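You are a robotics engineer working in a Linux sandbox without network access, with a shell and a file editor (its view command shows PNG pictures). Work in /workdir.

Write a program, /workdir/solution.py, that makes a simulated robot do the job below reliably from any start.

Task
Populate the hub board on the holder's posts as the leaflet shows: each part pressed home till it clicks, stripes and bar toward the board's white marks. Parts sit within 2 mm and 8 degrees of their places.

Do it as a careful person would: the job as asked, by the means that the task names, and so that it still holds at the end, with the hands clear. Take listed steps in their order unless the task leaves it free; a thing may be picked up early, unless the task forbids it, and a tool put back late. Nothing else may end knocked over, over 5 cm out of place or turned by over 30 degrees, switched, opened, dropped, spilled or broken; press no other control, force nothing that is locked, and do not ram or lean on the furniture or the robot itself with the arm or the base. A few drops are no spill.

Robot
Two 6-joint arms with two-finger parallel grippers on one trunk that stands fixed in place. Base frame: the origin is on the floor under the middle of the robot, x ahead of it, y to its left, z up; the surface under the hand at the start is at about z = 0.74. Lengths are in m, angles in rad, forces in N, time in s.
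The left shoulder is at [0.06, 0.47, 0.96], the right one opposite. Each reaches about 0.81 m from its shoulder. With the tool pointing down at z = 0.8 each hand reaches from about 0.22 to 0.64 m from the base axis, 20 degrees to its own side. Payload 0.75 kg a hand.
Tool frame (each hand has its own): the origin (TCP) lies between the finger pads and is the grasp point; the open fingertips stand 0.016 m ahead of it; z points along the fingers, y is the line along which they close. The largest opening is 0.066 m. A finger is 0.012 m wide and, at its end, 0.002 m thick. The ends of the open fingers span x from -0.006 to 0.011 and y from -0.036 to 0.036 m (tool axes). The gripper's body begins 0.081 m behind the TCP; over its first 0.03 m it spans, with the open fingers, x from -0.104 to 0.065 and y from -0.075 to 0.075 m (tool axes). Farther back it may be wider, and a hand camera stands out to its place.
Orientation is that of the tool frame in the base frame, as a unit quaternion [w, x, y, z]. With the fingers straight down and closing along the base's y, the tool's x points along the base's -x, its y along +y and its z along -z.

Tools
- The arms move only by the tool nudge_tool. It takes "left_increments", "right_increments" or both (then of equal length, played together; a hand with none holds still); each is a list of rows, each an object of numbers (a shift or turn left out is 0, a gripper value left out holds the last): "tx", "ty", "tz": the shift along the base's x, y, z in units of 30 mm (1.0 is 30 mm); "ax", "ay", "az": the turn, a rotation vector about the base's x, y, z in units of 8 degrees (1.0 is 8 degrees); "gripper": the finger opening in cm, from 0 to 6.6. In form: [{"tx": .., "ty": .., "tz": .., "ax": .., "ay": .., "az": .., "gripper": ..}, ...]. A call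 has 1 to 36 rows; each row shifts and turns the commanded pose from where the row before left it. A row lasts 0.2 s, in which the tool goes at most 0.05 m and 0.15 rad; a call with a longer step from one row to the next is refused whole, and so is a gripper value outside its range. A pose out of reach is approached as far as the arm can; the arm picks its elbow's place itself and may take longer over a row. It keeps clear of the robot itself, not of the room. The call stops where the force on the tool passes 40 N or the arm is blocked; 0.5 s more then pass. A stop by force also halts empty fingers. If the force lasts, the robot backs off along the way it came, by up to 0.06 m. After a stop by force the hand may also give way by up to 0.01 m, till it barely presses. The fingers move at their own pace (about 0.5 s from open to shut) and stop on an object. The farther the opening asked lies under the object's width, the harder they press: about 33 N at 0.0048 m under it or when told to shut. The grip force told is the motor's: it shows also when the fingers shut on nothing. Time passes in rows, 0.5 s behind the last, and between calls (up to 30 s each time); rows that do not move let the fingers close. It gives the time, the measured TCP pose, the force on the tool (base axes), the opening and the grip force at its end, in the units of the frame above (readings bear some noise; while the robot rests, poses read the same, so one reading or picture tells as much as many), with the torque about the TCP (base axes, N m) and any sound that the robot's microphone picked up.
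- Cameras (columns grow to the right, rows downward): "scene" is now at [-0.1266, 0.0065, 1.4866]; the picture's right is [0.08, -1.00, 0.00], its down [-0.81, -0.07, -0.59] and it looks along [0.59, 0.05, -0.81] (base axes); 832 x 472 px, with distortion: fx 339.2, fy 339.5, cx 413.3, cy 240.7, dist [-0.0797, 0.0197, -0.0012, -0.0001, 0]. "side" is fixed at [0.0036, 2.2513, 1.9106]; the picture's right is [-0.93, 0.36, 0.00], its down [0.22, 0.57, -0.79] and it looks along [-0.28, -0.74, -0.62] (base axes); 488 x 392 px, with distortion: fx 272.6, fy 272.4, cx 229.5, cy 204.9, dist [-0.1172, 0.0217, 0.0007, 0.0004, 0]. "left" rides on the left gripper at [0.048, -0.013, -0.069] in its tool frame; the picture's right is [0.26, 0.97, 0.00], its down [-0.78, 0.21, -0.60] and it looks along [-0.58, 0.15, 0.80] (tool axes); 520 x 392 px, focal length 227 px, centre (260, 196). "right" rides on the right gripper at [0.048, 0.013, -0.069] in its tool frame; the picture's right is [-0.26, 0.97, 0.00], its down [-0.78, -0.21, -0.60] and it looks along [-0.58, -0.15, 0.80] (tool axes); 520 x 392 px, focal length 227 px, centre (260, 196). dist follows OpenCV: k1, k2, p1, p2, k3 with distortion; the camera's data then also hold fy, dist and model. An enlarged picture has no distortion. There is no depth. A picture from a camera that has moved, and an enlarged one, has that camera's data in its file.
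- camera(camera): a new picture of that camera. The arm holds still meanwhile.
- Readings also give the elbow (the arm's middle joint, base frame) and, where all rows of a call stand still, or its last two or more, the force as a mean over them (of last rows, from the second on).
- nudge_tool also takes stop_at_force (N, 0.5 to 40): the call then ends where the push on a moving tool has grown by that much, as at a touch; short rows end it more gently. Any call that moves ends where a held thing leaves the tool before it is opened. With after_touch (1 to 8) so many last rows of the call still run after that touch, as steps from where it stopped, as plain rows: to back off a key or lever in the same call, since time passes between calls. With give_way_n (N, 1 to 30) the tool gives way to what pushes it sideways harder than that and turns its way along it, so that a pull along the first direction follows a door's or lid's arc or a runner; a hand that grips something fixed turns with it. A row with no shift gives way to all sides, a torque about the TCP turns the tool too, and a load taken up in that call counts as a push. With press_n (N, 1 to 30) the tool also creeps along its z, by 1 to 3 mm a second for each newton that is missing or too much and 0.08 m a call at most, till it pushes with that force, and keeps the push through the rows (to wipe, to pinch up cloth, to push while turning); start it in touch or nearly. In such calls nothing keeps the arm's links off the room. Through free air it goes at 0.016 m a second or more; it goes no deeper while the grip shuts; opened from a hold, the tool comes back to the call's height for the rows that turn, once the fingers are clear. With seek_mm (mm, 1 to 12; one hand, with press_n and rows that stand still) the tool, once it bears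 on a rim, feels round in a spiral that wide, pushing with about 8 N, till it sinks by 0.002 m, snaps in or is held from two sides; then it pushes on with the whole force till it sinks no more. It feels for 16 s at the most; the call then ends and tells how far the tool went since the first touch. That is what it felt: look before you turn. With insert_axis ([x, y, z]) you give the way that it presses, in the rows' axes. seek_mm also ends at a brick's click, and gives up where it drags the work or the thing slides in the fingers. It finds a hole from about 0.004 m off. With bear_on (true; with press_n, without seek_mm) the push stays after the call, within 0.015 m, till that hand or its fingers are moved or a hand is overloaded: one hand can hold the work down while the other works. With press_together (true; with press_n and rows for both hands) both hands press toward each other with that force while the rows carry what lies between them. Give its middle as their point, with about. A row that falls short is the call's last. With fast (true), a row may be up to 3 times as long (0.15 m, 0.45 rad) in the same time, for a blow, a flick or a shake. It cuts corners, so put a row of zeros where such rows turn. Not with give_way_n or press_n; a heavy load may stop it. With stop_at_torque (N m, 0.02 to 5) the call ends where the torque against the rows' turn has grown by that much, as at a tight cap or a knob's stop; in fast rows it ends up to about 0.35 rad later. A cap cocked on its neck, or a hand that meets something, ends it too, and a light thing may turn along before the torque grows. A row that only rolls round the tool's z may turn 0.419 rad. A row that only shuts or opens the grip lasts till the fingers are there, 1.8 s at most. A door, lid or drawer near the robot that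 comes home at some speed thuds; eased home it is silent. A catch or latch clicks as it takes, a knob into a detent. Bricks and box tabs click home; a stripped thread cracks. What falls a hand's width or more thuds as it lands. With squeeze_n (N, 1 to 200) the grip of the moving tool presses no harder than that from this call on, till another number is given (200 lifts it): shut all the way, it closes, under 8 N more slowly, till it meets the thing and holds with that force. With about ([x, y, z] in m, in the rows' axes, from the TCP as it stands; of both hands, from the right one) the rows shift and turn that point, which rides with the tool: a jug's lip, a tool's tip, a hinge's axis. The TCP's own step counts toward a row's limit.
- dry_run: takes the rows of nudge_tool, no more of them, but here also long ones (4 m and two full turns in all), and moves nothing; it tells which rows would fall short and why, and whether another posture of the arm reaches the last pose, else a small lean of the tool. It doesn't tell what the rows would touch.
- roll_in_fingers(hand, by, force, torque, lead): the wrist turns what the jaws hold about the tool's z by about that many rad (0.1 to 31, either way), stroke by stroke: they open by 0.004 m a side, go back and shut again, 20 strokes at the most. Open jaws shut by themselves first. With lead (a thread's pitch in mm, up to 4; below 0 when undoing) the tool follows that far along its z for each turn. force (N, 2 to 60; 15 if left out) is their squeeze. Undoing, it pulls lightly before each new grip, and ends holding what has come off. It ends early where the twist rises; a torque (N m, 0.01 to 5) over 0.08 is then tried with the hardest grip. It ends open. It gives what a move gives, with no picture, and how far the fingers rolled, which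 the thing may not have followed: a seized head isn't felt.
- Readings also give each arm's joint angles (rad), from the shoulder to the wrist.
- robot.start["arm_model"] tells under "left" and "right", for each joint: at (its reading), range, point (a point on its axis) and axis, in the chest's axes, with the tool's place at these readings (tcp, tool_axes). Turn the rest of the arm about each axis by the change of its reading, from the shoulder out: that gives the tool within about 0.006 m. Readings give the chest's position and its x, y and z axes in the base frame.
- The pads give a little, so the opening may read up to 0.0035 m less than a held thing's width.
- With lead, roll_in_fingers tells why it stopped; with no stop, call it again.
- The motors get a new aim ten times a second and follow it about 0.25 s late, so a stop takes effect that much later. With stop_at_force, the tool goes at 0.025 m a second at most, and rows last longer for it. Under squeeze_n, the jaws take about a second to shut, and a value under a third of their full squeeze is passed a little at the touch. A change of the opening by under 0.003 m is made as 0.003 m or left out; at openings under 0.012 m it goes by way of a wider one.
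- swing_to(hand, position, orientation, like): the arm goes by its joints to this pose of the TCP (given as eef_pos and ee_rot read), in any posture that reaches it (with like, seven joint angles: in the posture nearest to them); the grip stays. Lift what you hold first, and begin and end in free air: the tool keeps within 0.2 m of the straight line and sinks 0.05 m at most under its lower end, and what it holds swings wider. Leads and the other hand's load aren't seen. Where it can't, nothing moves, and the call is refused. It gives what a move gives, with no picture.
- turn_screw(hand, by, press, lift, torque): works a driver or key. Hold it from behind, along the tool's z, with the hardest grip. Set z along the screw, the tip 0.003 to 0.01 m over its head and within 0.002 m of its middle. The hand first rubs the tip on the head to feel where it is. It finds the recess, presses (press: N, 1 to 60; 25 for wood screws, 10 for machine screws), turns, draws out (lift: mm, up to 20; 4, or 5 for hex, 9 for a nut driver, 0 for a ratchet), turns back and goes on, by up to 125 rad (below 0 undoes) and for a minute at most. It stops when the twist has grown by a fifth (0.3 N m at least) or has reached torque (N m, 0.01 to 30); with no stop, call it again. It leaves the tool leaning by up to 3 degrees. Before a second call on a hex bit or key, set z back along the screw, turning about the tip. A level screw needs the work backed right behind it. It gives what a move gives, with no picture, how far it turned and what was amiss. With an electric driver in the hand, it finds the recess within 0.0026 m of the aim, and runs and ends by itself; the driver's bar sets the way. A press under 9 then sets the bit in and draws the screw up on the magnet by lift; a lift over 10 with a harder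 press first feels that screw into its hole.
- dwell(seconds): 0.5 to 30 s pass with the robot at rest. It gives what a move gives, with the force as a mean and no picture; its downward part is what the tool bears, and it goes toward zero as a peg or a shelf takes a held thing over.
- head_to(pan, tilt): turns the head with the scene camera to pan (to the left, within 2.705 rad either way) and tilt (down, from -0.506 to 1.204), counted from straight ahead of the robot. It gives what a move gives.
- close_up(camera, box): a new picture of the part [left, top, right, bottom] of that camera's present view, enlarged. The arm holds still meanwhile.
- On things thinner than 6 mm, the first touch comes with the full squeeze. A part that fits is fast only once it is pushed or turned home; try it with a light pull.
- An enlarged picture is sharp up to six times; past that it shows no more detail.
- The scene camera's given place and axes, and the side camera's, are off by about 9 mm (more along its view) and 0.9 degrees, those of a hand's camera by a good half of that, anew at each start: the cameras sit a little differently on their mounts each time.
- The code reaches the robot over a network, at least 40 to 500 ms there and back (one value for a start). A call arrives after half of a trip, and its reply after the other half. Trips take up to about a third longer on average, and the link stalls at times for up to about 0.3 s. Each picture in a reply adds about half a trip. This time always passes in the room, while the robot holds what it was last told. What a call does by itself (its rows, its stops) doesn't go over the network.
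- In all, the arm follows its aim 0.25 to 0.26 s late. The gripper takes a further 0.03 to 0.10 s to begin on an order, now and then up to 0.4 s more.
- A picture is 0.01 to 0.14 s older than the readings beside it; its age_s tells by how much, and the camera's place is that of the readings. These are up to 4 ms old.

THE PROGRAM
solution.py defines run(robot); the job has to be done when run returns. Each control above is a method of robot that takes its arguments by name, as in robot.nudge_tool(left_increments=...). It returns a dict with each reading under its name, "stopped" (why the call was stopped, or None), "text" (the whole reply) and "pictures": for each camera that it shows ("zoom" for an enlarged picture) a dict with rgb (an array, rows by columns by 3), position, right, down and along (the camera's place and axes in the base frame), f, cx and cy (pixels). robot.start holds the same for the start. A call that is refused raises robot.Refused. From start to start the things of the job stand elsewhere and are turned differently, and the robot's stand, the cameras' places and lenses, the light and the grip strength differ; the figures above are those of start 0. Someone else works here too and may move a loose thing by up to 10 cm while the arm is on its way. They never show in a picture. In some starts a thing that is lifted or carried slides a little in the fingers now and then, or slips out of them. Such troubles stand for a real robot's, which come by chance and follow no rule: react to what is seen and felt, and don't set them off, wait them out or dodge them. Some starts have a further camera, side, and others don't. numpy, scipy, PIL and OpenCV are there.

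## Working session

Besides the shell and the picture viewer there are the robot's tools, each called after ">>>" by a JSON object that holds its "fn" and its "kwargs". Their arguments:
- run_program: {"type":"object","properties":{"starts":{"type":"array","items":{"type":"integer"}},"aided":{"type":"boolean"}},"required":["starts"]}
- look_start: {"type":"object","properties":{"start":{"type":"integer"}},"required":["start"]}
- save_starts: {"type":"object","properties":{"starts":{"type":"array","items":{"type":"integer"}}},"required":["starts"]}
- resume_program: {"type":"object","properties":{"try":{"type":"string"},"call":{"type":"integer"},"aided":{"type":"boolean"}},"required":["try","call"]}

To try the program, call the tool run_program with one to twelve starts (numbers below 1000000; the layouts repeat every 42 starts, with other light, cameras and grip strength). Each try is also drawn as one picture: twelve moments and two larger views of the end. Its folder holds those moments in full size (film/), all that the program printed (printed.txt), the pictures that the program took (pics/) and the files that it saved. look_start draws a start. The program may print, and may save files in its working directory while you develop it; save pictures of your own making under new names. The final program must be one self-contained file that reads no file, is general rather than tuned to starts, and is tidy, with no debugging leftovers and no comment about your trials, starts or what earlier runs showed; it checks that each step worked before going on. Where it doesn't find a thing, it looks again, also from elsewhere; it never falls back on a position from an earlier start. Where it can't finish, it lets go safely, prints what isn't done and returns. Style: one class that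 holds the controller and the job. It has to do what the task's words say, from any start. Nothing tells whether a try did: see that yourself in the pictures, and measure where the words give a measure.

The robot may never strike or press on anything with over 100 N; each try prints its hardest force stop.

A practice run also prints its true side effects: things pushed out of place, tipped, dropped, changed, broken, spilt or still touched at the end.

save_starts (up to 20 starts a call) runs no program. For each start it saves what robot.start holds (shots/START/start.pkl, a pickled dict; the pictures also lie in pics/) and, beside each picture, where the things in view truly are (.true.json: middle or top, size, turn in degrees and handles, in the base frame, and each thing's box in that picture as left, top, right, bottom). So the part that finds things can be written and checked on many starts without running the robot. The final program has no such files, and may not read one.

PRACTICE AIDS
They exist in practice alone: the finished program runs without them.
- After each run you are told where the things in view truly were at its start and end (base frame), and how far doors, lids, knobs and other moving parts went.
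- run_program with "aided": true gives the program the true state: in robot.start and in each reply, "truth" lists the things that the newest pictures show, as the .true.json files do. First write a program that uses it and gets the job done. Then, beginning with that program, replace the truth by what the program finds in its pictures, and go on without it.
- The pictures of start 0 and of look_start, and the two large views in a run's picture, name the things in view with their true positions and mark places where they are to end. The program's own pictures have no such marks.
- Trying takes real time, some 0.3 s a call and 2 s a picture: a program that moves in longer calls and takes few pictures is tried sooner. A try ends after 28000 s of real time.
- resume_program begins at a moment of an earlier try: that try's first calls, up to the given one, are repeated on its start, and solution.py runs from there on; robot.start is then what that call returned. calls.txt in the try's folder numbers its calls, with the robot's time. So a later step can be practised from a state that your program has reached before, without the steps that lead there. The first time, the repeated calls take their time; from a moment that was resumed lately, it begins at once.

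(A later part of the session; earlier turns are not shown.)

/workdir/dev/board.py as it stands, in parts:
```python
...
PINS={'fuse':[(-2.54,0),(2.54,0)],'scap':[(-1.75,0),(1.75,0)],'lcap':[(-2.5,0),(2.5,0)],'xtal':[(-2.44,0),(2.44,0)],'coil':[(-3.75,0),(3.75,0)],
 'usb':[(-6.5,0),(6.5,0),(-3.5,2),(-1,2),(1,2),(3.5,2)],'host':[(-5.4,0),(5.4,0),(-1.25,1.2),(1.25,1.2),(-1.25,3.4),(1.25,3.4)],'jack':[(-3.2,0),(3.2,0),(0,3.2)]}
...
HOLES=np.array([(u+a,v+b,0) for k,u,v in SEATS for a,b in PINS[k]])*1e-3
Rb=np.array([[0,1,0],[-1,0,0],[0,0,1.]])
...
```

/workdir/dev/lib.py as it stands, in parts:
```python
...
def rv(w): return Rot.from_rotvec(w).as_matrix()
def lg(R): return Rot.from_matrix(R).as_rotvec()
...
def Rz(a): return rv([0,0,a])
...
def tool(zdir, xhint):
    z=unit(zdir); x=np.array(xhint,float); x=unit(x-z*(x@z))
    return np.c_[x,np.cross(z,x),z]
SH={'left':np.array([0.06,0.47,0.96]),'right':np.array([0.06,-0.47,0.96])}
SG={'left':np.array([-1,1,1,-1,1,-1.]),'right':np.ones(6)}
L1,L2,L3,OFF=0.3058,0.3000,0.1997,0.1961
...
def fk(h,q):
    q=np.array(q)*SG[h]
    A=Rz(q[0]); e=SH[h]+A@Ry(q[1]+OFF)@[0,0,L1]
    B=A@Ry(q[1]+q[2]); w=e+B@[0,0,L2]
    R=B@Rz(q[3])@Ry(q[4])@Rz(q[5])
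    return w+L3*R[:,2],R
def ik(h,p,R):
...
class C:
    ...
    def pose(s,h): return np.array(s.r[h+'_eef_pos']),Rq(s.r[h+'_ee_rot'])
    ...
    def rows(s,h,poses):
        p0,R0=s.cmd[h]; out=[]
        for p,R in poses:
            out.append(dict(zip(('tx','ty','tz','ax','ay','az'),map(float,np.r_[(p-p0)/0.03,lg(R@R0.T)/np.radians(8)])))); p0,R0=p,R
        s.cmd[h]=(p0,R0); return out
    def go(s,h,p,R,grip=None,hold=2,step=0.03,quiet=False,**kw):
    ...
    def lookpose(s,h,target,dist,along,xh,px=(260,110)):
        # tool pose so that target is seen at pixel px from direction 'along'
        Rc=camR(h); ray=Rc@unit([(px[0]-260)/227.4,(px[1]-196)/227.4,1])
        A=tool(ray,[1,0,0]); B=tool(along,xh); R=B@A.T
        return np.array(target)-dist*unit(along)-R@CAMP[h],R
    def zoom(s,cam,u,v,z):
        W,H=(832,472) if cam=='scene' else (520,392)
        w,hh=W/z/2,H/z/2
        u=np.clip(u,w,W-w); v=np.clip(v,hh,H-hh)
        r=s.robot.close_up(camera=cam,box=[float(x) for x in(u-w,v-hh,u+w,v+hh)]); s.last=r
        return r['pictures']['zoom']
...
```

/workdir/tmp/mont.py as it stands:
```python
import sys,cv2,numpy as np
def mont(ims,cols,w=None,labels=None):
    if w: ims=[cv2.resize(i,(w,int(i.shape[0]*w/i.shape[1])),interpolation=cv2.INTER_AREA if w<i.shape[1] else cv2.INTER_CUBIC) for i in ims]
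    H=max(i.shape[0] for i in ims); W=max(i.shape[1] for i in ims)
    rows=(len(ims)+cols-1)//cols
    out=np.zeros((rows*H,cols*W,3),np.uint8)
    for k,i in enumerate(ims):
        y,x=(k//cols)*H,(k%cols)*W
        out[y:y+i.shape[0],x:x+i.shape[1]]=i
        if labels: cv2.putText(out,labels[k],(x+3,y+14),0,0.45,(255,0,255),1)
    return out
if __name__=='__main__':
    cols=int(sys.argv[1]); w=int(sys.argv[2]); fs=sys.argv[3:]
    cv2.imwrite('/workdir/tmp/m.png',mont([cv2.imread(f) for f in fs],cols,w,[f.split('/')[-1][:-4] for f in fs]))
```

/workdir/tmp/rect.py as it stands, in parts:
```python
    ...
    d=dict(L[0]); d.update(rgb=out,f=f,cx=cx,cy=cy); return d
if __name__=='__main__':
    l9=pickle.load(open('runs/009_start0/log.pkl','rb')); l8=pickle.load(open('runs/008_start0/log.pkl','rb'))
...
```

View /workdir/tmp/m.png

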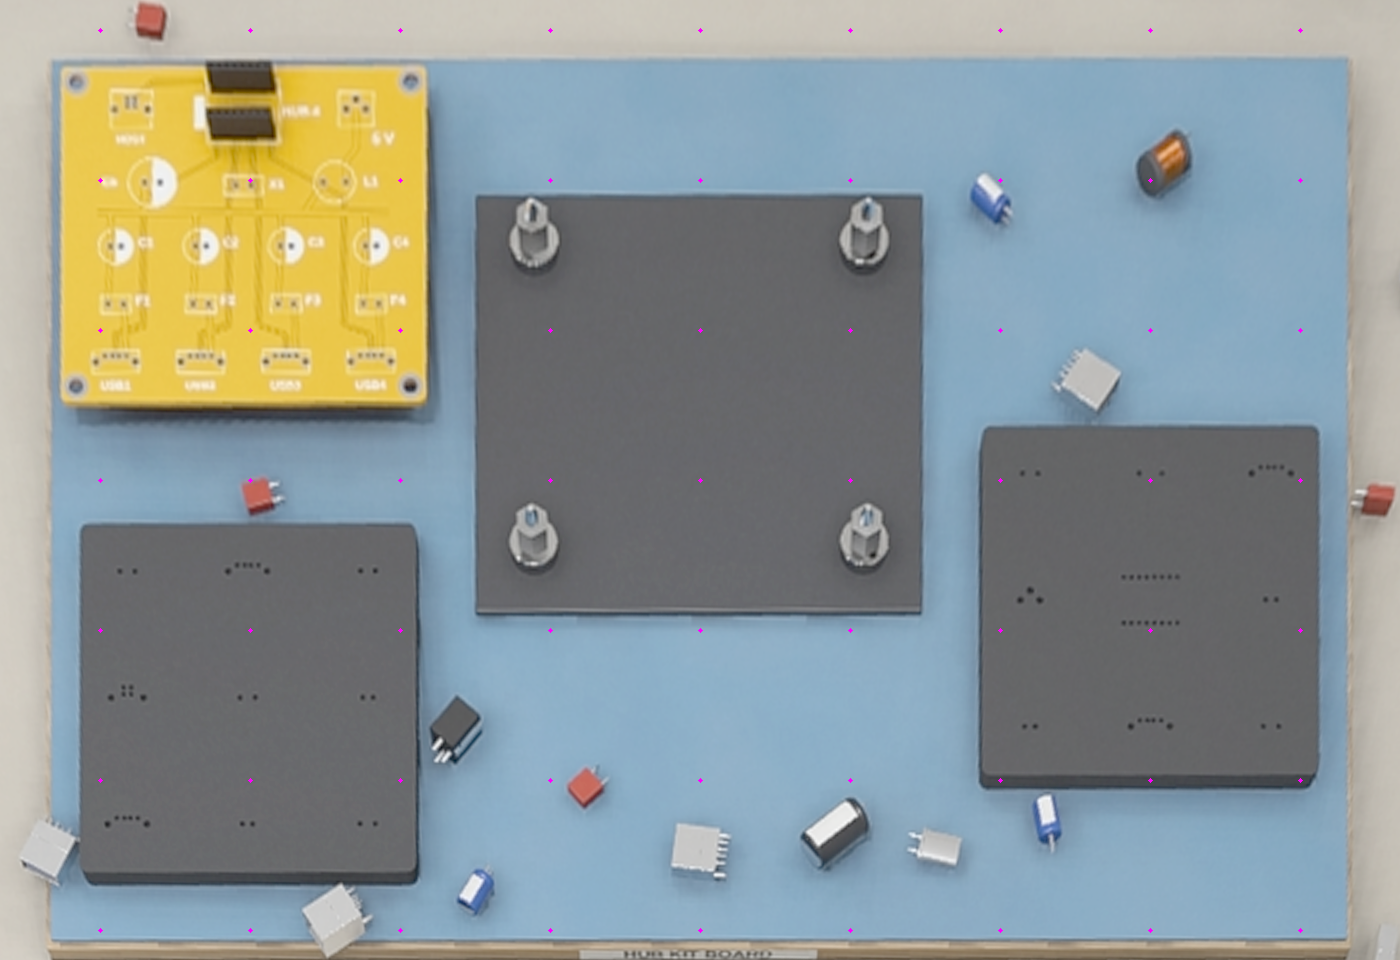

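```bash
cd /workdir; cat > solution.py <<'EOF'
import sys; sys.path.insert(0,'/workdir/dev')
from lib import *
def run(robot):
    c=C(robot); log=[]; rng=np.random.default_rng(1)
    b=[t for t in robot.start['truth'] if t['name']=='large hub board'][0]['centre']
    kit=np.array([b[0]-.075,b[1]-.15,0])
    D=tool([0,0,-1],[-1,0,0])
    c.go('right',[0.35,-0.35,1.0],D,quiet=True)
    for h,targets in(('left',[kit+[.075,.15,.7656],kit+[-.072,.15,.758],kit+[-.04,-.15,.758]]),('right',[kit+[-.04,-.15,.758],kit+[-.04,-.15,.758],kit+[-.072,.15,.758]])):
        P=[]
        for it in range(20000):
            k=rng.integers(3); X=targets[k]; az=rng.uniform(-np.pi,np.pi); el=rng.uniform(0.6,1.5); r=rng.uniform(-np.pi,np.pi)
            al=[np.cos(az)*np.cos(el),np.sin(az)*np.cos(el),-np.sin(el)]
            p,R=c.lookpose(h,X,rng.uniform(.15,.2),al,[np.cos(r),np.sin(r),0],px=(260,95))
            q=ik(h,p,R)
            if q is None or R[2,2]>-0.6 or p[2]<0.83 or abs(q[5])>2.8 or abs(q[3])>1.3 or q[4]<0.4 or p[0]>kit[0]+.14: continue
            if min((p+R@[x,y,-.081])[2] for x in(-.104,.065) for y in(-.075,.075))<0.81 or max((p+R@[x,y,z])[0] for x in(-.104,.065) for y in(-.075,.075) for z in(-.08,-.15))>kit[0]+.2: continue
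            P.append((q,p,R,X))
            if len(P)==45: break
        cur=c.q(h)
        while P:
            q,p,R,X=P.pop(int(np.argmin([np.abs((x[0]-cur)*[3,3,3,1,1,1]).max() for x in P]))); cur=q
            c.go(h,p,R,quiet=True); z=c.zoom(h,260,98,2)
            log.append(dict(h=h,X=X,kit=kit,qc=q,r={k:v for k,v in c.r.items() if k.startswith(h)},pic=z))
        p,R=c.cmd[h]; c.go(h,p+[0,0,.05],R,quiet=True)
        c.go(h,[0.35,0.35 if h=='left' else -0.35,1.0],D,quiet=True)
    pickle.dump(log,open('log.pkl','wb'))
EOF
```

```text
(no output)
```

>>> {"fn": "run_program", "kwargs": {"starts": [0,10,13], "aided": true}}

```text
start 0: the program ran to its end; ended at 278 s after 185 calls; force stops 0; side effects: none; picture: runs/010_start0/film.png
truly, at the start (base frame, m): large hub board middle [0.516, 0.145, 0.769], turned -90.0 degrees; upright usb socket middle [0.322, 0.211, 0.753], turned -118.0 degrees; small capacitor middle [0.329, -0.122, 0.754], turned 101.0 degrees; square usb socket middle [0.297, 0.115, 0.755], turned -147.0 degrees; box fuse middle [0.344, 0.031, 0.752], turned -138.0 degrees; small capacitor middle [0.536, -0.104, 0.754], turned -45.0 degrees; large capacitor middle [0.326, -0.052, 0.756], turned 38.0 degrees; upright usb socket middle [0.32, -0.006, 0.753], turned 173.0 degrees; tall crystal middle [0.322, -0.084, 0.752], turned -12.0 degrees; small capacitor middle [0.308, 0.068, 0.754], turned 59.0 degrees; upright usb socket middle [0.477, -0.134, 0.753], turned -34.0 degrees; power jack middle [0.358, 0.077, 0.755], turned 143.0 degrees; chip module middle [0.259, -0.167, 0.746], turned 103.0 degrees; small capacitor middle [0.52, -0.248, 0.744], turned -148.0 degrees; box fuse middle [0.441,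 0.141, 0.752], turned -164.0 degrees; choke coil middle [0.549, -0.161, 0.756], turned 37.0 degrees
truly, at the end (base frame, m): large hub board middle [0.516, 0.145, 0.769], turned -90.0 degrees; upright usb socket middle [0.322, 0.211, 0.753], turned -118.0 degrees; small capacitor middle [0.329, -0.122, 0.754], turned 101.0 degrees; square usb socket middle [0.297, 0.115, 0.755], turned -147.0 degrees; small capacitor middle [0.536, -0.104, 0.754], turned -45.0 degrees; large capacitor middle [0.326, -0.052, 0.756], turned 38.0 degrees; upright usb socket middle [0.32, -0.006, 0.753], turned 173.0 degrees; upright usb socket middle [0.477, -0.134, 0.753], turned -34.0 degrees; box fuse middle [0.444, -0.233, 0.744], turned -1.0 degrees; power jack middle [0.358, 0.077, 0.755], turned 143.0 degrees; chip module middle [0.259, -0.167, 0.746], turned 103.0 degrees; small capacitor middle [0.52, -0.248, 0.744], turned -148.0 degrees; box fuse middle [0.441, 0.141, 0.752], turned -164.0 degrees; choke coil middle [0.549, -0.161, 0.756], turned 37.0 degrees; upright usb socket middle [0.286, -0.234, 0.747], turned -9.0 degrees; yellow towel middle [0.661, 0.381, 0.762], its own corners [[0.713, 0.492, 0.747], [0.617, 0.48, 0.741], [0.6, 0.423, 0.749], [0.739, 0.289, 0.741]], 20% lying open

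start 10: the program ran to its end; ended at 243 s after 187 calls; force stops 3, the hardest at 40 N; side effects: none; picture: runs/010_start10/film.png
truly, at the start (base frame, m): large hub board middle [0.566, 0.195, 0.769], turned -90.0 degrees; upright usb socket middle [0.493, 0.209, 0.753], turned 102.0 degrees; small capacitor middle [0.405, 0.026, 0.754], turned -174.0 degrees; square usb socket middle [0.313, 0.051, 0.745], turned 173.0 degrees; large capacitor middle [0.669, 0.205, 0.746], turned -7.0 degrees; upright usb socket middle [0.321, 0.206, 0.743], turned 78.0 degrees; tall crystal middle [0.343, 0.151, 0.752], turned 116.0 degrees; upright usb socket middle [0.317, -0.059, 0.743], turned -170.0 degrees; power jack middle [0.692, 0.126, 0.745], turned 133.0 degrees; chip module middle [0.576, -0.132, 0.756], turned 134.0 degrees; small capacitor middle [0.572, -0.207, 0.744], turned 145.0 degrees; box fuse middle [0.382, 0.001, 0.752], turned -139.0 degrees; choke coil middle [0.529, -0.133, 0.756], turned 148.0 degrees; upright usb socket middle [0.434, -0.233, 0.743], turned 153.0 degrees; hub kit board middle [0.491, 0.045, 0.752], turned -90.0 degrees; board holder middle [0.521, 0.045, 0.761], turned -90.0 degrees
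truly, at the end (base frame, m): large hub board middle [0.566, 0.195, 0.769], turned -90.0 degrees; upright usb socket middle [0.493, 0.209, 0.753], turned 102.0 degrees; small capacitor middle [0.346, 0.074, 0.754], turned -33.0 degrees; square usb socket middle [0.313, 0.051, 0.745], turned 173.0 degrees; small capacitor middle [0.582, -0.064, 0.754], turned 124.0 degrees; large capacitor middle [0.669, 0.205, 0.746], turned -7.0 degrees; upright usb socket middle [0.321, 0.206, 0.743], turned 78.0 degrees; tall crystal middle [0.343, 0.151, 0.752], turned 116.0 degrees; small capacitor middle [0.607, -0.03, 0.754], turned 171.0 degrees; upright usb socket middle [0.317, -0.059, 0.743], turned -170.0 degrees; box fuse middle [0.481, -0.199, 0.742], turned -46.0 degrees; power jack middle [0.692, 0.126, 0.745], turned 133.0 degrees; chip module middle [0.576, -0.132, 0.756], turned 134.0 degrees; small capacitor middle [0.572, -0.207, 0.744], turned 145.0 degrees; box fuse middle [0.382, 0.001, 0.752], turned -139.0 degrees; choke coil middle [0.528, -0.133, 0.756], turned 148.0 degrees

start 13: the program ran to its end; ended at 289 s after 183 calls; force stops 0; side effects: none; picture: runs/010_start13/film.png
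truly, at the start (base frame, m): large hub board middle [0.516, 0.045, 0.769], turned -90.0 degrees; upright usb socket middle [0.359, -0.123, 0.753], turned -105.0 degrees; small capacitor middle [0.299, -0.03, 0.754], turned 38.0 degrees; box fuse middle [0.328, -0.075, 0.752], turned -74.0 degrees; square usb socket middle [0.303, 0.061, 0.757], turned -22.0 degrees; box fuse middle [0.313, -0.207, 0.752], turned 4.0 degrees; small capacitor middle [0.373, -0.086, 0.754], turned 86.0 degrees; large capacitor middle [0.315, -0.132, 0.756], turned 92.0 degrees; upright usb socket middle [0.358, 0.143, 0.743], turned 162.0 degrees; small capacitor middle [0.282, -0.16, 0.744], turned 178.0 degrees; upright usb socket middle [0.536, -0.243, 0.753], turned -155.0 degrees; power jack middle [0.352, -0.159, 0.755], turned 15.0 degrees; chip module middle [0.518, -0.287, 0.756], turned -17.0 degrees; small capacitor middle [0.319, -0.38, 0.744], turned -153.0 degrees; choke coil middle [0.469, -0.256, 0.756], turned -13.0 degrees; upright usb socket middle [0.369, -0.364, 0.743], turned -163.0 degrees
truly, at the end (base frame, m): large hub board middle [0.516, 0.045, 0.769], turned -90.0 degrees; upright usb socket middle [0.359, -0.123, 0.753], turned -105.0 degrees; small capacitor middle [0.299, -0.03, 0.754], turned 38.0 degrees; box fuse middle [0.328, -0.075, 0.752], turned -74.0 degrees; square usb socket middle [0.303, 0.061, 0.757], turned -22.0 degrees; box fuse middle [0.313, -0.207, 0.752], turned 4.0 degrees; small capacitor middle [0.373, -0.086, 0.754], turned 86.0 degrees; large capacitor middle [0.315, -0.132, 0.756], turned 92.0 degrees; upright usb socket middle [0.358, 0.143, 0.743], turned 162.0 degrees; tall crystal middle [0.573, -0.045, 0.752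], turned 67.0 degrees; small capacitor middle [0.282, -0.16, 0.744], turned 178.0 degrees; upright usb socket middle [0.536, -0.243, 0.753], turned -155.0 degrees; box fuse middle [0.413, -0.335, 0.746], turned -2.0 degrees; power jack middle [0.352, -0.159, 0.755], turned 15.0 degrees; chip module middle [0.518, -0.287, 0.756], turned -17.0 degrees; small capacitor middle [0.319, -0.38, 0.744], turned -153.0 degrees
UNREACHABLE left [0.4848 0.0346 0.9022]
UNREACHABLE right [ 0.4463 -0.1979  0.9063]
```

```bash
cd /workdir; cat >> dev/board.py <<'EOF'
PINS['chip']=[(2.54*(i-3.5),s*7.62) for i in range(8) for s in(-1,1)]
FOAM={'L':[['fuse','usb','fuse'],['host','fuse','scap'],['usb','scap','fuse']],'R':[['fuse','coil','usb'],['jack','chip','scap'],['scap','usb','fuse']]}
FH={k:np.array([(40*(j-1)+a,42*(1-i)+b,0) for i in range(3) for j in range(3) for a,b in PINS[v[i][j]]])*1e-3 for k,v in FOAM.items()}
def spots(p,r):
    g=np.log(p['rgb'].astype(np.float32).sum(2)+20)
    k=cv2.getStructuringElement(cv2.MORPH_ELLIPSE,(2*int(2*r)+3,)*2)
    gs=cv2.GaussianBlur(g,(0,0),max(0.7,r*.45)); d=cv2.morphologyEx(gs,cv2.MORPH_CLOSE,k)-gs
    m=(d==cv2.dilate(d,np.ones((3,3))))&(d>0.22); m[:3]=m[-3:]=False; m[:,:3]=m[:,-3:]=False
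    b,a=np.nonzero(m); c=d[b,a]
    return np.c_[a+.5+(d[b,a-1]-d[b,a+1])/2/(d[b,a-1]+d[b,a+1]-2*c-1e-6),b+.5+(d[b-1,a]-d[b+1,a])/2/(d[b-1,a]+d[b+1,a]-2*c-1e-6)]
from scipy.spatial import cKDTree
def locate(p,X,Rc=None,tc=None):
    if Rc is None: Rc=np.c_[p['right'],p['down'],p['along']]; tc=p['position']
    ctr=X.mean(0); U=spots(p,0.0007*p['f']/((ctr-tc)@Rc[:,2]))
    if len(U)<8: return None
    d=np.c_[(U-[p['cx'],p['cy']])/p['f'],np.ones(len(U))]@Rc.T; W=(tc+d*((ctr[2]-tc[2])/d[:,2:]))[:,:2]-ctr[:2]
    W=W[np.hypot(*W.T)<.11]; hyp=[]
    if len(W)<8: return None
    for a in np.radians(np.arange(-9,10,1.5)):
        for s in np.arange(.82,1.19,.03):
            Y=(X-ctr)[:,:2]@Rz(a)[:2,:2].T*s; D=(W[:,None]-Y[None]).reshape(-1,2); D=D[np.abs(D).max(1)<.04]
            H=np.bincount((np.floor(D/.002).astype(int)+20)@[40,1],minlength=1600).reshape(40,40).astype(np.float32); H=cv2.blur(H,(2,2)); i=H.argmax()
            hyp.append((H.flat[i],Y+(np.array(divmod(i,40))-20)*.002))
    hyp.sort(key=lambda h:-h[0]); T=cKDTree(U); best=None
    def pr(x,X):
        Y=(X-tc-x[3:])@(rv(x[:3])@Rc); return Y[:,:2]/Y[:,2:]*p['f']+[p['cx'],p['cy']]
    K=np.array([[p['f'],0,p['cx']],[0,p['f'],p['cy']],[0,0,1]])
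    for sc,Y in hyp[:25]:
        uv=pr(np.zeros(6),np.c_[Y+ctr[:2],X[:,2]]); r=lg(Rc.T); t=-Rc.T@tc
        for gate in(7,5,4,3,2,1.2,1.2):
            dd,ii=T.query(uv); ok=dd<gate
            if ok.sum()<8: break
            _,r,t=cv2.solvePnP(X[ok],U[ii[ok]],K,None,np.array(r,float).reshape(3,1),np.array(t,float).reshape(3,1),True); r=r.ravel(); t=t.ravel()
            uv=cv2.projectPoints(X,r,t,K,None)[0][:,0]
        else:
            s=np.exp(-dd**2/0.5).sum()
            if best is None or s>best[0]: best=(s,rv(r).T,-rv(r).T@t,X[ok],U[ii[ok]],np.sqrt(np.mean(dd[ok]**2)))
    return best
EOF
cat > tmp/cal1.py <<'EOF'
import sys; sys.path.insert(0,'dev')
from board import *
for st in(0,10,13):
    L=pickle.load(open(f'runs/010_start{st}/log.pkl','rb')); out=[]
    for i,s in enumerate(L):
        h=s['h']; off=s['X']-s['kit']; X=(HOLES if off[0]>0 else FH['L'] if off[1]>0 else FH['R'])@Rb.T+s['X']
        e=np.linalg.norm(fk(h,s['qc'])[0]-s['r'][h+'_eef_pos'])
        if e>.025: print('off',st,i,h,e,s['qc'],s['r'][h+'_eef_pos'],s['r'][h+'_force'])
        b=locate(s['pic'],X)
        if b is None or b[0]<14: continue
        p={k:v for k,v in s['pic'].items() if k!='rgb'}
        out.append(dict(h=h,tgt=0 if off[0]>0 else 1 if off[1]>0 else 2,pic=p,r=s['r'],R=b[1],t=b[2],X=b[3],U=b[4],rms=b[5],qc=s['qc']))
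    print(st,len(out),len(L),np.median([o['rms'] for o in out]),np.median([len(o['X']) for o in out]))
    pickle.dump(out,open(f'tmp/cal{st}.pkl','wb'))
EOF
time python3 tmp/cal1.py
```

```text
0 89 90 0.24101451338059826 38.0
off 10 75 right 0.06192553257491247 [ 0.5111  1.1529  0.3885  0.4527  1.836  -1.3844] [0.4876, -0.105, 0.918] [-17.4, -12.5, 8.8]
off 10 76 right 0.02819601816978073 [ 0.5067  1.0726  0.5798  0.4701  1.72   -1.4687] [0.4796, -0.1094, 0.8701] [20.4, 15.8, -0.6]
off 10 77 right 0.09698867642985153 [1.0289 0.8861 0.9959 0.1756 0.5888 0.1815] [0.4194, 0.0343, 0.8875] [-0.5, -1.1, 4.3]
off 10 78 right 0.09424481732779222 [ 1.0003  0.904   0.986  -0.5189  1.3808  0.2017] [0.4304, -0.014, 0.908] [-18.5, -25.0, 9.6]
off 10 79 right 0.10535856405672533 [0.6644 0.7808 0.9833 0.1298 1.414  0.5247] [0.4242, -0.0232, 0.893] [-12.9, -17.3, -3.7]
off 10 80 right 0.10412427078328322 [0.4872 0.7952 1.0409 0.4338 1.4155 0.7905] [0.4433, -0.056, 0.8791] [18.9, 16.3, -0.9]
off 10 81 right 0.12666858129954772 [0.4741 0.9563 0.8616 0.477  1.5317 0.8909] [0.4486, -0.0503, 0.9088] [-24.5, -21.7, 8.6]
off 10 82 right 0.09239356094166143 [0.6773 0.8867 0.9233 0.0851 1.4358 1.2699] [0.4336, -0.0642, 0.8996] [-1.2, -1.1, -1.5]
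off 10 83 right 0.09296573401997754 [0.6886 0.8017 1.0271 0.0826 1.3867 1.9266] [0.4285, -0.0636, 0.9179] [15.4, 14.5, 0.3]
off 10 84 right 0.10263673801200049 [ 0.8407  0.9086  0.8445 -0.1875  1.5524  2.2996] [0.4083, -0.0392, 0.927] [-14.1, -17.1, -2.9]
off 10 85 right 0.09520699306234026 [1.0566 0.9062 0.9399 0.0616 0.6692 2.2578] [0.3518, 0.1769, 0.9263] [-8.9, -19.6, -1.6]
off 10 86 right 0.09370572928122574 [0.7329 0.6184 1.4199 0.0386 0.9997 2.764 ] [0.4014, -0.0679, 0.9036] [9.0, 10.0, -3.1]
off 10 87 right 0.09778411176918805 [0.4845 0.4067 1.8627 0.8193 0.6612 2.2587] [0.3987, -0.1164, 0.9258] [9.8, 6.5, -1.7]
off 10 88 right 0.1008824393548115 [ 0.7855  0.3579  1.8654 -0.1522  0.4967  2.391 ] [0.3757, -0.0872, 0.9353] [-5.0, -5.6, 0.2]
off 10 89 right 0.09146210983796409 [ 1.0593  0.4094  1.958  -1.0986  0.6245 -2.7964] [0.3452, -0.0706, 0.9144] [3.2, 11.5, -2.8]
10 85 90 0.22651782639463997 36.0
13 79 90 0.42505288523136436 35.0
real	0m55.152s
user	0m55.083s
sys	0m0.156s
```

```bash
cd /workdir; cat > tmp/cal2.py <<'EOF'
import sys; sys.path.insert(0,'dev')
from board import *
def chain(h,Q):
    Q=Q*SG[h]; n=len(Q)
    def RZ(a): c,s=np.cos(a),np.sin(a); o=np.zeros((n,3,3)); o[:,0,0]=o[:,1,1]=c; o[:,1,0]=s; o[:,0,1]=-s; o[:,2,2]=1; return o
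    def RY(a): c,s=np.cos(a),np.sin(a); o=np.zeros((n,3,3)); o[:,0,0]=o[:,2,2]=c; o[:,2,0]=-s; o[:,0,2]=s; o[:,1,1]=1; return o
    A=RZ(Q[:,0]); e=SH[h]+(A@RY(Q[:,1]+OFF))[:,:,2]*L1; B=A@RY(Q[:,1]+Q[:,2]); w=e+B[:,:,2]*L2; C=B@RZ(Q[:,3]); R=C@RY(Q[:,4])@RZ(Q[:,5])
    ax=np.stack([A[:,:,2],A[:,:,1],A[:,:,1],B[:,:,2],C[:,:,1],R[:,:,2]],1)*SG[h][None,:,None]
    org=np.stack([SH[h]+0*e,SH[h]+0*e,e,w,w,w],1)
    return w+L3*R[:,:,2],R,ax,org,e,w
def grav(h,Q,cx=-0.012):
    p,R,ax,org,e,w=chain(h,Q); tau=np.zeros((len(Q),6))
    for m,c,last in((0.79,SH[h]+.68*(e-SH[h]),1),(0.32,e+.35*(w-e),2),(0.41,e+.84*(w-e),2),(0.9,w+R@[cx,0,0.085],5)):
        t=np.einsum('njk,njk->nj',np.cross(c[:,None]-org,[0,0,-9.81*m]),ax); tau[:,:last+1]+=t[:,:last+1]
    return tau
D={}
for st in(0,10,13):
    L=[o for o in pickle.load(open(f'tmp/cal{st}.pkl','rb')) if len(o['X'])>=20]
    for h in SH:
        S=[o for o in L if o['h']==h]
        for o in S:
            p=o['pic']; o['Rc']=np.c_[p['right'],p['down'],p['along']]
            Rt=o['Rc']@tool([-0.5767,0.1524*(1 if h=='left' else -1),0.8026],[0.256*(1 if h=='left' else -1),0.9667,0]).T
            pt=p['position']-Rt@(np.array([0.0478,-0.0130 if h=='left' else 0.0130,-0.0692]))
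            o['q']=ik(h,pt,Rt)
        S=[o for o in S if o['q'] is not None]; D[st,h]=S
def model(h,Q,x,use):
    Qt=Q+x[:6]
    if 'g' in use: Qt=Qt+grav(h,Q)*x[12:18]
    if 's' in use: Qt=Qt+np.tanh(grav(h,Q)/0.05)*x[24:30]
    if 'e' in use: Qt=Qt+np.sin(Q)*x[30:36]+np.cos(Q)*x[36:42]
    p,R=chain(h,Qt)[:2]
    if 'b' in use: B=rv(x[18:21]); p=(p-SH[h])@B.T+SH[h]+x[21:24]; R=B@R
    s=1 if h=='left' else -1
    Rc=R@rv(x[6:9])@tool([-0.5767,0.1524*s,0.8026],[0.256*s,0.9667,0]); return Rc,p+R@(np.array([0.0478,-0.013*s,-0.0692])+x[9:12])
def resid(h,S,x,f,use):
    Rc,tc=model(h,np.array([o['q'] for o in S]),x,use)
    Rt=np.array([o['R'] for o in S]); tt=np.array([o['t']+f[o['tgt']] for o in S]); ctr=np.array([o['X'].mean(0)+f[o['tgt']] for o in S])
    loc=np.einsum('nji,nj->ni',Rt,ctr-tt); e=np.einsum('nij,nj->ni',Rc,loc)+tc-ctr
    return np.c_[e*1e3,np.degrees(Rot.from_matrix(Rc@Rt.transpose(0,2,1)).as_rotvec())]
if __name__=='__main__':
  for use in('','g','gs','gb','gsb','gsbe'):
    keys=list(D)
    def fun(y):
        f=np.r_[np.zeros(3),y[:6]].reshape(3,3); X=y[6:].reshape(len(keys),42)
        return np.concatenate([(resid(k[1],D[k],x,f,use)*[1,1,1,2,2,2]).ravel() for k,x in zip(keys,X)]+[X.ravel()*3])
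    s=least_squares(fun,np.zeros(6+42*len(keys)),loss='soft_l1',f_scale=.5,max_nfev=12); y=s.x; f=np.r_[np.zeros(3),y[:6]].reshape(3,3)
    print(repr(use),'foam',y[:6]*1e3)
    for k,x in zip(keys,y[6:].reshape(-1,42)):
        r=resid(k[1],D[k],x,f,use); print('  ',k,len(r),np.round(1.48*np.median(np.abs(r),0),2),end=' ')
        if use in('gs',): print('\n    off',np.round(x[:6]*1e3,1),'cam',np.round(x[6:12]*1e3,1),'g',np.round(x[12:18]*1e3,1),'s',np.round(x[24:30]*1e3,1),end='')
        print()
EOF
time python3 tmp/cal2.py
```

```text
'' foam [-0.579  -0.0809 -0.3709 -2.2062 -1.3358 -1.6712]
   (0, 'left') 42 [1.25 0.95 0.89 1.29 0.53 0.78] 
   (0, 'right') 44 [0.29 0.19 0.24 0.11 0.14 0.08] 
   (10, 'left') 42 [0.78 0.51 0.75 0.55 0.36 1.06] 
   (10, 'right') 35 [2.67 1.28 1.41 1.33 0.87 0.49] 
   (13, 'left') 38 [0.68 1.06 0.66 0.34 0.58 0.12] 
   (13, 'right') 40 [0.93 0.89 0.65 0.61 0.46 0.73] 
'g' foam [ 1.2813  1.0168 -1.371  -1.0012  2.7302 -0.8674]
   (0, 'left') 42 [10.15  7.31  6.74  4.21  3.79  4.33] 
   (0, 'right') 44 [3.49 3.27 0.98 0.79 0.5  1.94] 
   (10, 'left') 42 [4.75 4.67 3.7  1.6  1.86 4.02] 
   (10, 'right') 35 [10.04  8.2   4.19  4.32  0.51  4.84] 
   (13, 'left') 38 [3.1  3.87 5.82 1.97 0.66 3.63] 
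   (13, 'right') 40 [5.01 2.56 3.97 2.36 2.08 9.15] 
'gs' foam [ 1.2871  0.9997 -1.3598 -1.0233  2.7059 -0.8584]
   (0, 'left') 42 [10.17  7.3   6.73  4.22  3.79  4.33] 
    off [ 0.8 -0.3  0.1  2.1  0.1  0.6] cam [-0.3 -0.1 -0.7  0.   1.7 -1.7] g [ 0.  -1.9  0.4  0.   0.   0. ] s [-0.  -0.3  0.1  0.1  0.1  0. ]
   (0, 'right') 44 [3.53 3.24 1.01 0.77 0.52 1.95] 
    off [ 0.1  0.1  0.2 -0.1  0.5 -0.6] cam [ 1.   0.5 -0.4  2.5 -5.1  0.2] g [-0.   0.4  0.9 -0.1  0.1 -0. ] s [-0.   0.1  0.2 -0.2  0.1 -0. ]
   (10, 'left') 42 [4.62 4.67 3.64 1.59 1.86 4.03] 
    off [-1.6 -0.   0.3 -1.3  0.3  0.6] cam [ 0.1  0.4 -0.6  2.5 -0.2 -1.2] g [-0.  -0.6  1.  -0.   0.1  0. ] s [ 0.  -0.   0.3  0.   0.5  0.1]
   (10, 'right') 35 [10.03  8.18  4.19  4.32  0.48  4.83] 
    off [-0.9  0.3  0.8 -1.3  1.  -0.4] cam [ 0.1 -0.1 -0.4  0.1 -0.3 -0.3] g [ 0.   1.4  2.9 -0.  -0.  -0. ] s [-0.   0.3  0.8 -0.2 -0.1 -0.1]
   (13, 'left') 38 [3.12 3.8  5.9  1.96 0.65 3.63] 
    off [ 1.8  0.  -0.2  1.2 -0.6  0.6] cam [ 0.3 -0.2 -0.6 -1.6 -0.6 -0.7] g [-0.   0.4 -0.8  0.1  0.   0. ] s [-0.   0.  -0.2  0.5  0.2  0.1]
   (13, 'right') 40 [4.99 2.54 3.97 2.36 2.09 9.17] 
    off [ 0.   0.1  0.1 -1.5  0.  -0.5] cam [ 0.3 -0.3 -0.5 -2.  -1.6  0.4] g [ 0.   0.6  0.2  0.  -0.1 -0. ] s [ 0.   0.1  0.1  0.2 -0.2 -0. ]
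'gb' foam [ 0.6929  0.5929 -1.2009 -0.5969  2.2297 -0.7392]
   (0, 'left') 42 [8.16 8.16 6.36 4.23 3.69 4.38] 
   (0, 'right') 44 [3.8  3.26 1.11 0.79 0.5  1.93] 
   (10, 'left') 42 [3.72 4.07 3.56 1.54 1.87 3.98] 
   (10, 'right') 35 [9.34 5.92 4.59 4.33 0.58 4.89] 
   (13, 'left') 38 [2.76 2.35 5.55 1.88 0.66 3.64] 
   (13, 'right') 40 [5.04 2.7  4.03 2.36 2.02 9.15] 
'gsb' foam [ 0.8131  0.4224 -1.3248 -0.5598  2.187  -0.6363]
   (0, 'left') 42 [7.9  8.08 6.39 4.23 3.73 4.39] 
   (0, 'right') 44 [4.33 3.28 1.14 0.79 0.52 1.95] 
   (10, 'left') 42 [4.01 4.26 3.68 1.55 1.87 4.02] 
   (10, 'right') 35 [9.44 6.58 4.29 4.37 0.57 4.89] 
   (13, 'left') 38 [2.72 1.48 3.11 1.43 0.87 3.64] 
   (13, 'right') 40 [4.87 2.76 3.98 2.37 2.03 9.19] 
'gsbe' foam [ 0.7779  0.3914 -1.2879 -0.5238  2.0737 -0.6087]
   (0, 'left') 42 [7.76 8.08 6.42 4.18 3.68 4.38] 
   (0, 'right') 44 [4.73 3.25 1.09 0.77 0.52 1.93] 
   (10, 'left') 42 [3.88 4.16 3.6  1.53 1.84 3.99] 
   (10, 'right') 35 [9.16 6.18 4.19 4.29 0.58 4.9 ] 
   (13, 'left') 38 [2.69 1.52 3.59 1.48 0.87 3.66] 
   (13, 'right') 40 [4.67 2.76 3.86 2.33 2.   9.15] 
real	1m12.466s
user	1m18.046s
sys	0m0.216s
```

```bash
cd /workdir; cat > tmp/cal3.py <<'EOF'
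import sys; sys.path.insert(0,'tmp')
from cal2 import *
keys=list(D); W=[1,1,1,2,2,2]
def fit(use,f,nf=False):
    Xs=[]
    for k in keys:
        fun=lambda x:np.r_[(resid(k[1],D[k],x,f,use)*W).ravel(),x*3]
        x=least_squares(fun,np.zeros(42),method='lm').x; x=least_squares(fun,x,loss='soft_l1',f_scale=.5,max_nfev=15).x; Xs.append(x)
    return Xs
f=np.zeros((3,3)); Xs=fit('gs',f)
def fun(y):
    f=np.r_[np.zeros(3),y[:6]].reshape(3,3); X=y[6:].reshape(len(keys),42)
    r=np.concatenate([(resid(k[1],D[k],x,f,'gs')*W).ravel() for k,x in zip(keys,X)]); return np.r_[r/(1+r*r)**.25,X.ravel()*3]
y=least_squares(fun,np.r_[np.zeros(6),np.ravel(Xs)],method='lm',max_nfev=2500).x; f=np.r_[np.zeros(3),y[:6]].reshape(3,3); print('foam',f*1e3)
for use in('','g','gs','gsb','gsbe'):
    print(repr(use))
    for k,x in zip(keys,fit(use,f)):
        r=resid(k[1],D[k],x,f,use); print('  ',k,np.round(1.48*np.median(np.abs(r),0),2),end=' ')
        if use in('gs',): print('\n    off',np.round(x[:6]*1e3,1),'cam',np.round(x[6:12]*1e3,1),'g',np.round(x[12:18]*1e3,1),'s',np.round(x[24:30]*1e3,1),end='')
        print()
EOF
time python3 tmp/cal3.py
```

```text
foam [[ 0.      0.      0.    ]
 [-0.0359  0.0671 -0.2737]
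 [-1.7407 -0.7905 -1.3839]]
''
   (0, 'left') [0.69 1.63 0.91 0.53 0.12 0.16] 
   (0, 'right') [0.21 0.19 0.21 0.12 0.16 0.08] 
   (10, 'left') [0.3  0.84 0.64 0.35 0.17 0.16] 
   (10, 'right') [1.01 1.25 0.88 0.52 0.51 0.08] 
   (13, 'left') [0.58 1.03 0.45 0.25 0.39 0.06] 
   (13, 'right') [0.18 0.33 0.46 0.25 0.26 0.11] 
'g'
   (0, 'left') [0.47 0.87 0.58 0.57 0.21 0.11] 
   (0, 'right') [0.18 0.16 0.27 0.11 0.15 0.08] 
   (10, 'left') [0.24 0.72 0.45 0.36 0.2  0.1 ] 
   (10, 'right') [0.5  0.74 0.63 0.51 0.34 0.09] 
   (13, 'left') [0.37 0.75 0.41 0.31 0.32 0.06] 
   (13, 'right') [0.21 0.23 0.47 0.25 0.25 0.09] 
'gs'
   (0, 'left') [0.46 0.8  0.59 0.56 0.22 0.11] 
    off [-19.  -11.5  -1.2  75.1 -17.1  -1.3] cam [ 1.   7.6  1.   0.7  6.3 -7.9] g [ 0.   0.6  5.6 17.3 -4.2  2.3] s [  0.  -11.5  -1.2  -0.3   0.5  -1.4]
   (0, 'right') [0.19 0.15 0.28 0.11 0.15 0.07] 
    off [ -7.6   1.3   0.8   5.8  14.4 -17.2] cam [  7.5   2.3 -16.8   3.4  -7.6   2.5] g [-0.  -0.2  0.2  1.  -1.3  1.7] s [0.  1.3 0.8 0.4 0.2 0.1]
   (10, 'left') [0.25 0.6  0.42 0.38 0.19 0.1 ] 
    off [  7.4   7.2  -2.3 -33.   10.   39. ] cam [ 10.2   3.6 -39.    3.9  -0.3  -6.2] g [  0.   -0.5  -1.5  -4.9   0.9 -60.5] s [ 0.   7.2 -2.3 -1.2 -0.2  2.8]
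   (10, 'right') [0.53 0.64 0.62 0.5  0.32 0.09] 
    off [  1.1  24.7  -7.9 -42.1  68.3 -20.3] cam [ -1.5  -5.  -20.1  -1.3  -2.8   5.5] g [ -0.   -2.8  -4.6 -12.9  12.1  -6.5] s [-0.  24.7 -7.9 -0.1 -1.1  3.2]
   (13, 'left') [0.39 0.74 0.43 0.33 0.3  0.05] 
    off [  6.6  -3.2  -7.    1.7 -20.2  26. ] cam [ 11.1   2.4 -25.9  -4.   -1.3  -4.8] g [ -0.    0.1   6.2   7.3 -12.1 -35.6] s [ 0.  -3.2 -7.   0.3  1.4  2.8]
   (13, 'right') [0.24 0.25 0.47 0.25 0.26 0.1 ] 
    off [ 14.3   0.8   2.4 -41.4   7.9 -40.6] cam [  7.4   3.2 -40.6  -5.1  -1.7   1.8] g [  0.    0.2  -1.6   0.5   2.6 -23.8] s [-0.   0.8  2.4 -0.1 -0.3  2.5]
'gsb'
   (0, 'left') [0.23 0.18 0.27 0.11 0.09 0.04] 
   (0, 'right') [0.13 0.08 0.22 0.11 0.11 0.06] 
   (10, 'left') [0.15 0.22 0.28 0.16 0.11 0.05] 
   (10, 'right') [0.19 0.27 0.23 0.2  0.11 0.06] 
   (13, 'left') [0.18 0.17 0.35 0.26 0.21 0.08] 
   (13, 'right') [0.23 0.19 0.41 0.21 0.19 0.12] 
'gsbe'
   (0, 'left') [0.21 0.17 0.27 0.08 0.1  0.06] 
   (0, 'right') [0.15 0.1  0.21 0.1  0.11 0.06] 
   (10, 'left') [0.24 0.23 0.21 0.11 0.13 0.05] 
   (10, 'right') [0.2  0.2  0.24 0.21 0.1  0.05] 
   (13, 'left') [0.25 0.2  0.26 0.26 0.17 0.08] 
   (13, 'right') [0.18 0.2  0.34 0.18 0.18 0.11] 
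real	0m40.238s
user	0m48.733s
sys	0m0.136s
```

```bash
cd /workdir; cat > tmp/cal4.py <<'EOF'
import sys; sys.path.insert(0,'tmp')
from cal2 import *
keys=list(D); W=[1,1,1,2,2,2]
reg=np.ones(42)*3; reg[6:9]=30; reg[12:18]=10
def fit(use,f,nf=False):
    Xs=[]
    for k in keys:
        fun=lambda x:np.r_[(resid(k[1],D[k],x,f,use)*W).ravel(),x*reg]
        x=least_squares(fun,np.zeros(42),method='lm').x; x=least_squares(fun,x,loss='soft_l1',f_scale=.5,max_nfev=15).x; Xs.append(x)
    return Xs
f=np.zeros((3,3)); Xs=fit('gb',f)
def fun(y):
    f=np.r_[np.zeros(3),y[:6]].reshape(3,3); X=y[6:].reshape(len(keys),42)
    r=np.concatenate([(resid(k[1],D[k],x,f,'gb')*W).ravel() for k,x in zip(keys,X)]); return np.r_[r/(1+4*r*r)**.25,(X*reg).ravel()]
y=least_squares(fun,np.r_[np.zeros(6),np.ravel(Xs)],method='lm',max_nfev=2500).x; f=np.r_[np.zeros(3),y[:6]].reshape(3,3); print('foam',f*1e3)
for use in('b','gb','gsb'):
    print(repr(use))
    for k,x in zip(keys,fit(use,f)):
        r=resid(k[1],D[k],x,f,use); print('  ',k,np.round(1.48*np.median(np.abs(r),0),2),end=' ')
        if use!='gsb': print('\n    off',np.round(x[:6]*1e3,1),'cam',np.round(x[6:12]*1e3,1),'b',np.round(x[18:24]*1e3,1),end='')
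        if 'g' in use: print('g',np.round(x[12:18]*1e3,1),end='')
        if 's' in use: print('s',np.round(x[24:30]*1e3,1),end='')
        print()
EOF
time python3 tmp/cal4.py
```

```text
foam [[ 0.      0.      0.    ]
 [-0.2871  0.0214 -0.5291]
 [-0.5313 -0.145  -0.4298]]
'b'
   (0, 'left') [0.15 0.14 0.23 0.07 0.05 0.06] 
    off [-11.3  -1.8  -9.5  72.6  -9.6  -4.8] cam [ 1.8  8.   0.   0.7  6.5 -9. ] b [-4.6  5.  11.3 -5.1  3.7 -0.8]
   (0, 'right') [0.11 0.09 0.19 0.09 0.1  0.05] 
    off [ -1.    0.9   1.    6.9  15.2 -28.8] cam [ 7.5  2.1 -0.3  3.4 -6.8  2.3] b [-1.2 -0.2 -1.   2.8 -1.5  0.6]
   (10, 'left') [0.15 0.14 0.25 0.1  0.09 0.05] 
    off [  4.2   0.7   5.7 -30.3   5.5  77.7] cam [10.4  3.9 -0.7  4.3  1.5 -5. ] b [ 4.3 -3.7 -4.2  2.5 -2.   0.5]
   (10, 'right') [0.18 0.31 0.28 0.15 0.13 0.06] 
    off [  5.6  -1.5   0.5 -40.3  62.1 -30.5] cam [-1.5 -6.3 -0.3 -1.5 -1.7  6. ] b [-4.7  0.8  5.6  9.8  1.7 -0.8]
   (13, 'left') [0.21 0.14 0.35 0.26 0.24 0.07] 
    off [  0.4   0.6  -5.6   1.  -18.2  46.3] cam [10.9  2.2 -0.4 -3.4 -0.1 -4.7] b [ 2.2  2.4 -0.4 -4.8  0.6  0.5]
   (13, 'right') [0.19 0.15 0.43 0.19 0.18 0.13] 
    off [  5.4   3.5   1.1 -40.1   8.  -84.6] cam [ 7.   2.5 -0.8 -5.3 -0.   1.1] b [-4.1 -4.4  5.4  0.1  2.8 -0. ]
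'gb'
   (0, 'left') [0.13 0.13 0.21 0.07 0.08 0.05] 
    off [-11.2   6.8 -13.3  72.6 -10.7  -4.8] cam [ 1.9  8.   0.   0.7  6.5 -8.7] b [-6.6  2.9 11.2 -5.4  3.9  0.3]g [-0.  -0.4  0.7  1.5  0.8 -2.6]
   (0, 'right') [0.1  0.1  0.17 0.11 0.1  0.05] 
    off [ -1.   -1.5   1.5   6.9  15.2 -28.8] cam [ 7.5  2.1 -0.3  3.4 -6.8  2.3] b [-1.4  0.2 -1.   2.9 -1.4  0.4]g [-0.   0.1  0.1  0.7  0.2  3.4]
   (10, 'left') [0.12 0.13 0.2  0.1  0.09 0.04] 
    off [  4.2   9.    1.5 -30.2   4.6  77.8] cam [10.4  3.8 -0.7  4.3  1.5 -4.9] b [ 2.9 -5.8 -4.2  2.2 -1.8  1.4]g [-0.  -0.4  0.8  1.2 -0.6 -3.7]
   (10, 'right') [0.29 0.27 0.27 0.21 0.18 0.08] 
    off [  6.2  42.5  -8.6 -39.5  58.4 -30.3] cam [-2.5 -7.1  0.3 -1.7 -1.9  7.7] b [  8.7 -13.9   6.2   8.5  -0.4   4.6]g [ 0.  -1.4 -0.2 14.9  9.1 11.2]
   (13, 'left') [0.16 0.14 0.34 0.28 0.23 0.07] 
    off [  0.2  10.3 -10.1   1.  -19.7  45.8] cam [11.1  2.  -0.4 -3.5 -0.1 -4.1] b [-1.7 -0.9 -0.2 -5.2  0.7  1.6]g [-0.  -0.4  1.2  5.4  1.4 -0.5]
   (13, 'right') [0.2  0.17 0.38 0.19 0.14 0.1 ] 
    off [  5.5  -3.2   2.8 -40.2   8.5 -84.4] cam [ 7.1  2.4 -0.8 -5.3 -0.   1.2] b [-4.5 -3.   5.5  0.6  3.  -0.6]g [0.  0.3 0.1 1.2 0.3 5.8]
'gsb'
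   (0, 'left') [0.15 0.15 0.21 0.08 0.07 0.05] g [ 0.  -0.4  0.6  2.7  2.1 -0.3]s [ 0.   3.4 -6.6 -0.3 -0.3 -0.2]
   (0, 'right') [0.09 0.11 0.18 0.1  0.1  0.04] g [ 0.   0.1  0.1 -0.1 -0.7 -1.5]s [-0.  -0.8  0.8  0.2  0.2  0.4]
   (10, 'left') [0.13 0.14 0.18 0.1  0.08 0.04] g [ 0.  -0.5  0.9  3.3 -0.7 -2.2]s [-0.   4.7  0.5 -0.5 -0.  -0.2]
   (10, 'right') [0.28 0.24 0.22 0.18 0.12 0.07] g [-0.  -0.6 -0.   3.4  7.7  1.4]s [ 0.   7.5 -1.7  0.3 -1.1 -0.3]
   (13, 'left') [0.17 0.18 0.36 0.28 0.22 0.07] g [-0.  -0.4  1.4  7.  -2.4 -0.6]s [-0.   5.4 -5.5 -0.5  0.7  0.1]
   (13, 'right') [0.21 0.17 0.38 0.19 0.14 0.11] g [-0.   0.4  0.   0.9 -0.1 -3.2]s [-0.  -1.6  1.5  0.1  0.1  0.7]
real	0m31.022s
user	0m36.271s
sys	0m0.116s
```

```bash
cd /workdir
cat > solution.py <<'EOF'
import sys; sys.path.insert(0,'/workdir/dev')
from lib import *
def run(robot):
    c=C(robot); S=[]
    D=tool([0,0,-1],[-1,0,0])
    c.go('right',[0.35,-0.35,1.0],D,quiet=True)
    h='left'; p=np.array([0.47,0.0,0.83]); R=tool([1,-0.3,-1],[-1,0,0]); c.go(h,p,R,quiet=True)
    def log(tag): S.append((tag,c.r['t'],ik(h,*c.cmd[h]),ik(h,*c.pose(h)),c.pose(h)[0],c.cmd[h][0]))
    log('arrive')
    for i in range(6): c.r=robot.dwell(seconds=0.5); log('dwell')
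    for i in range(3): c.r=robot.dwell(seconds=5); log('dwell5')
    for i in range(8): c.r=robot.nudge_tool(left_increments=[{}]); log('zero')
    for i in range(4): c.r=robot.nudge_tool(left_increments=[{}]*10); log('zero10')
    for i in range(10): p=p+[0,1e-5,0]; c.go(h,p,R,hold=0,quiet=True); log('tiny')
    for i in range(10): p=p+[0,2e-4,0]; c.go(h,p,R,hold=0,quiet=True); log('.2mm')
    for i in range(10): p=p+[0,-5e-4,0]; c.go(h,p,R,hold=0,quiet=True); log('-.5mm')
    for i in range(6):
        c.r=robot.nudge_tool(left_increments=c.rows(h,[(p+[0,0,-1e-4*k],R) for k in range(1,31)])); p=c.cmd[h][0]; log('slow down')
    for i in range(8):
        c.r=robot.nudge_tool(left_increments=c.rows(h,[(p+[0,0,1e-4*k],R) for k in range(1,31)])); p=c.cmd[h][0]; log('slow up')
    q0=S[0][2]
    with open('o.txt','w') as f:
        for s in S: print(s[0],s[1],np.round((s[2]-q0)*1e3,1),np.round((s[3]-q0)*1e3,1),np.round((s[4]-S[0][5])*1e3,1),file=f)
    print(q0)
EOF
```

```text
(no output)
```

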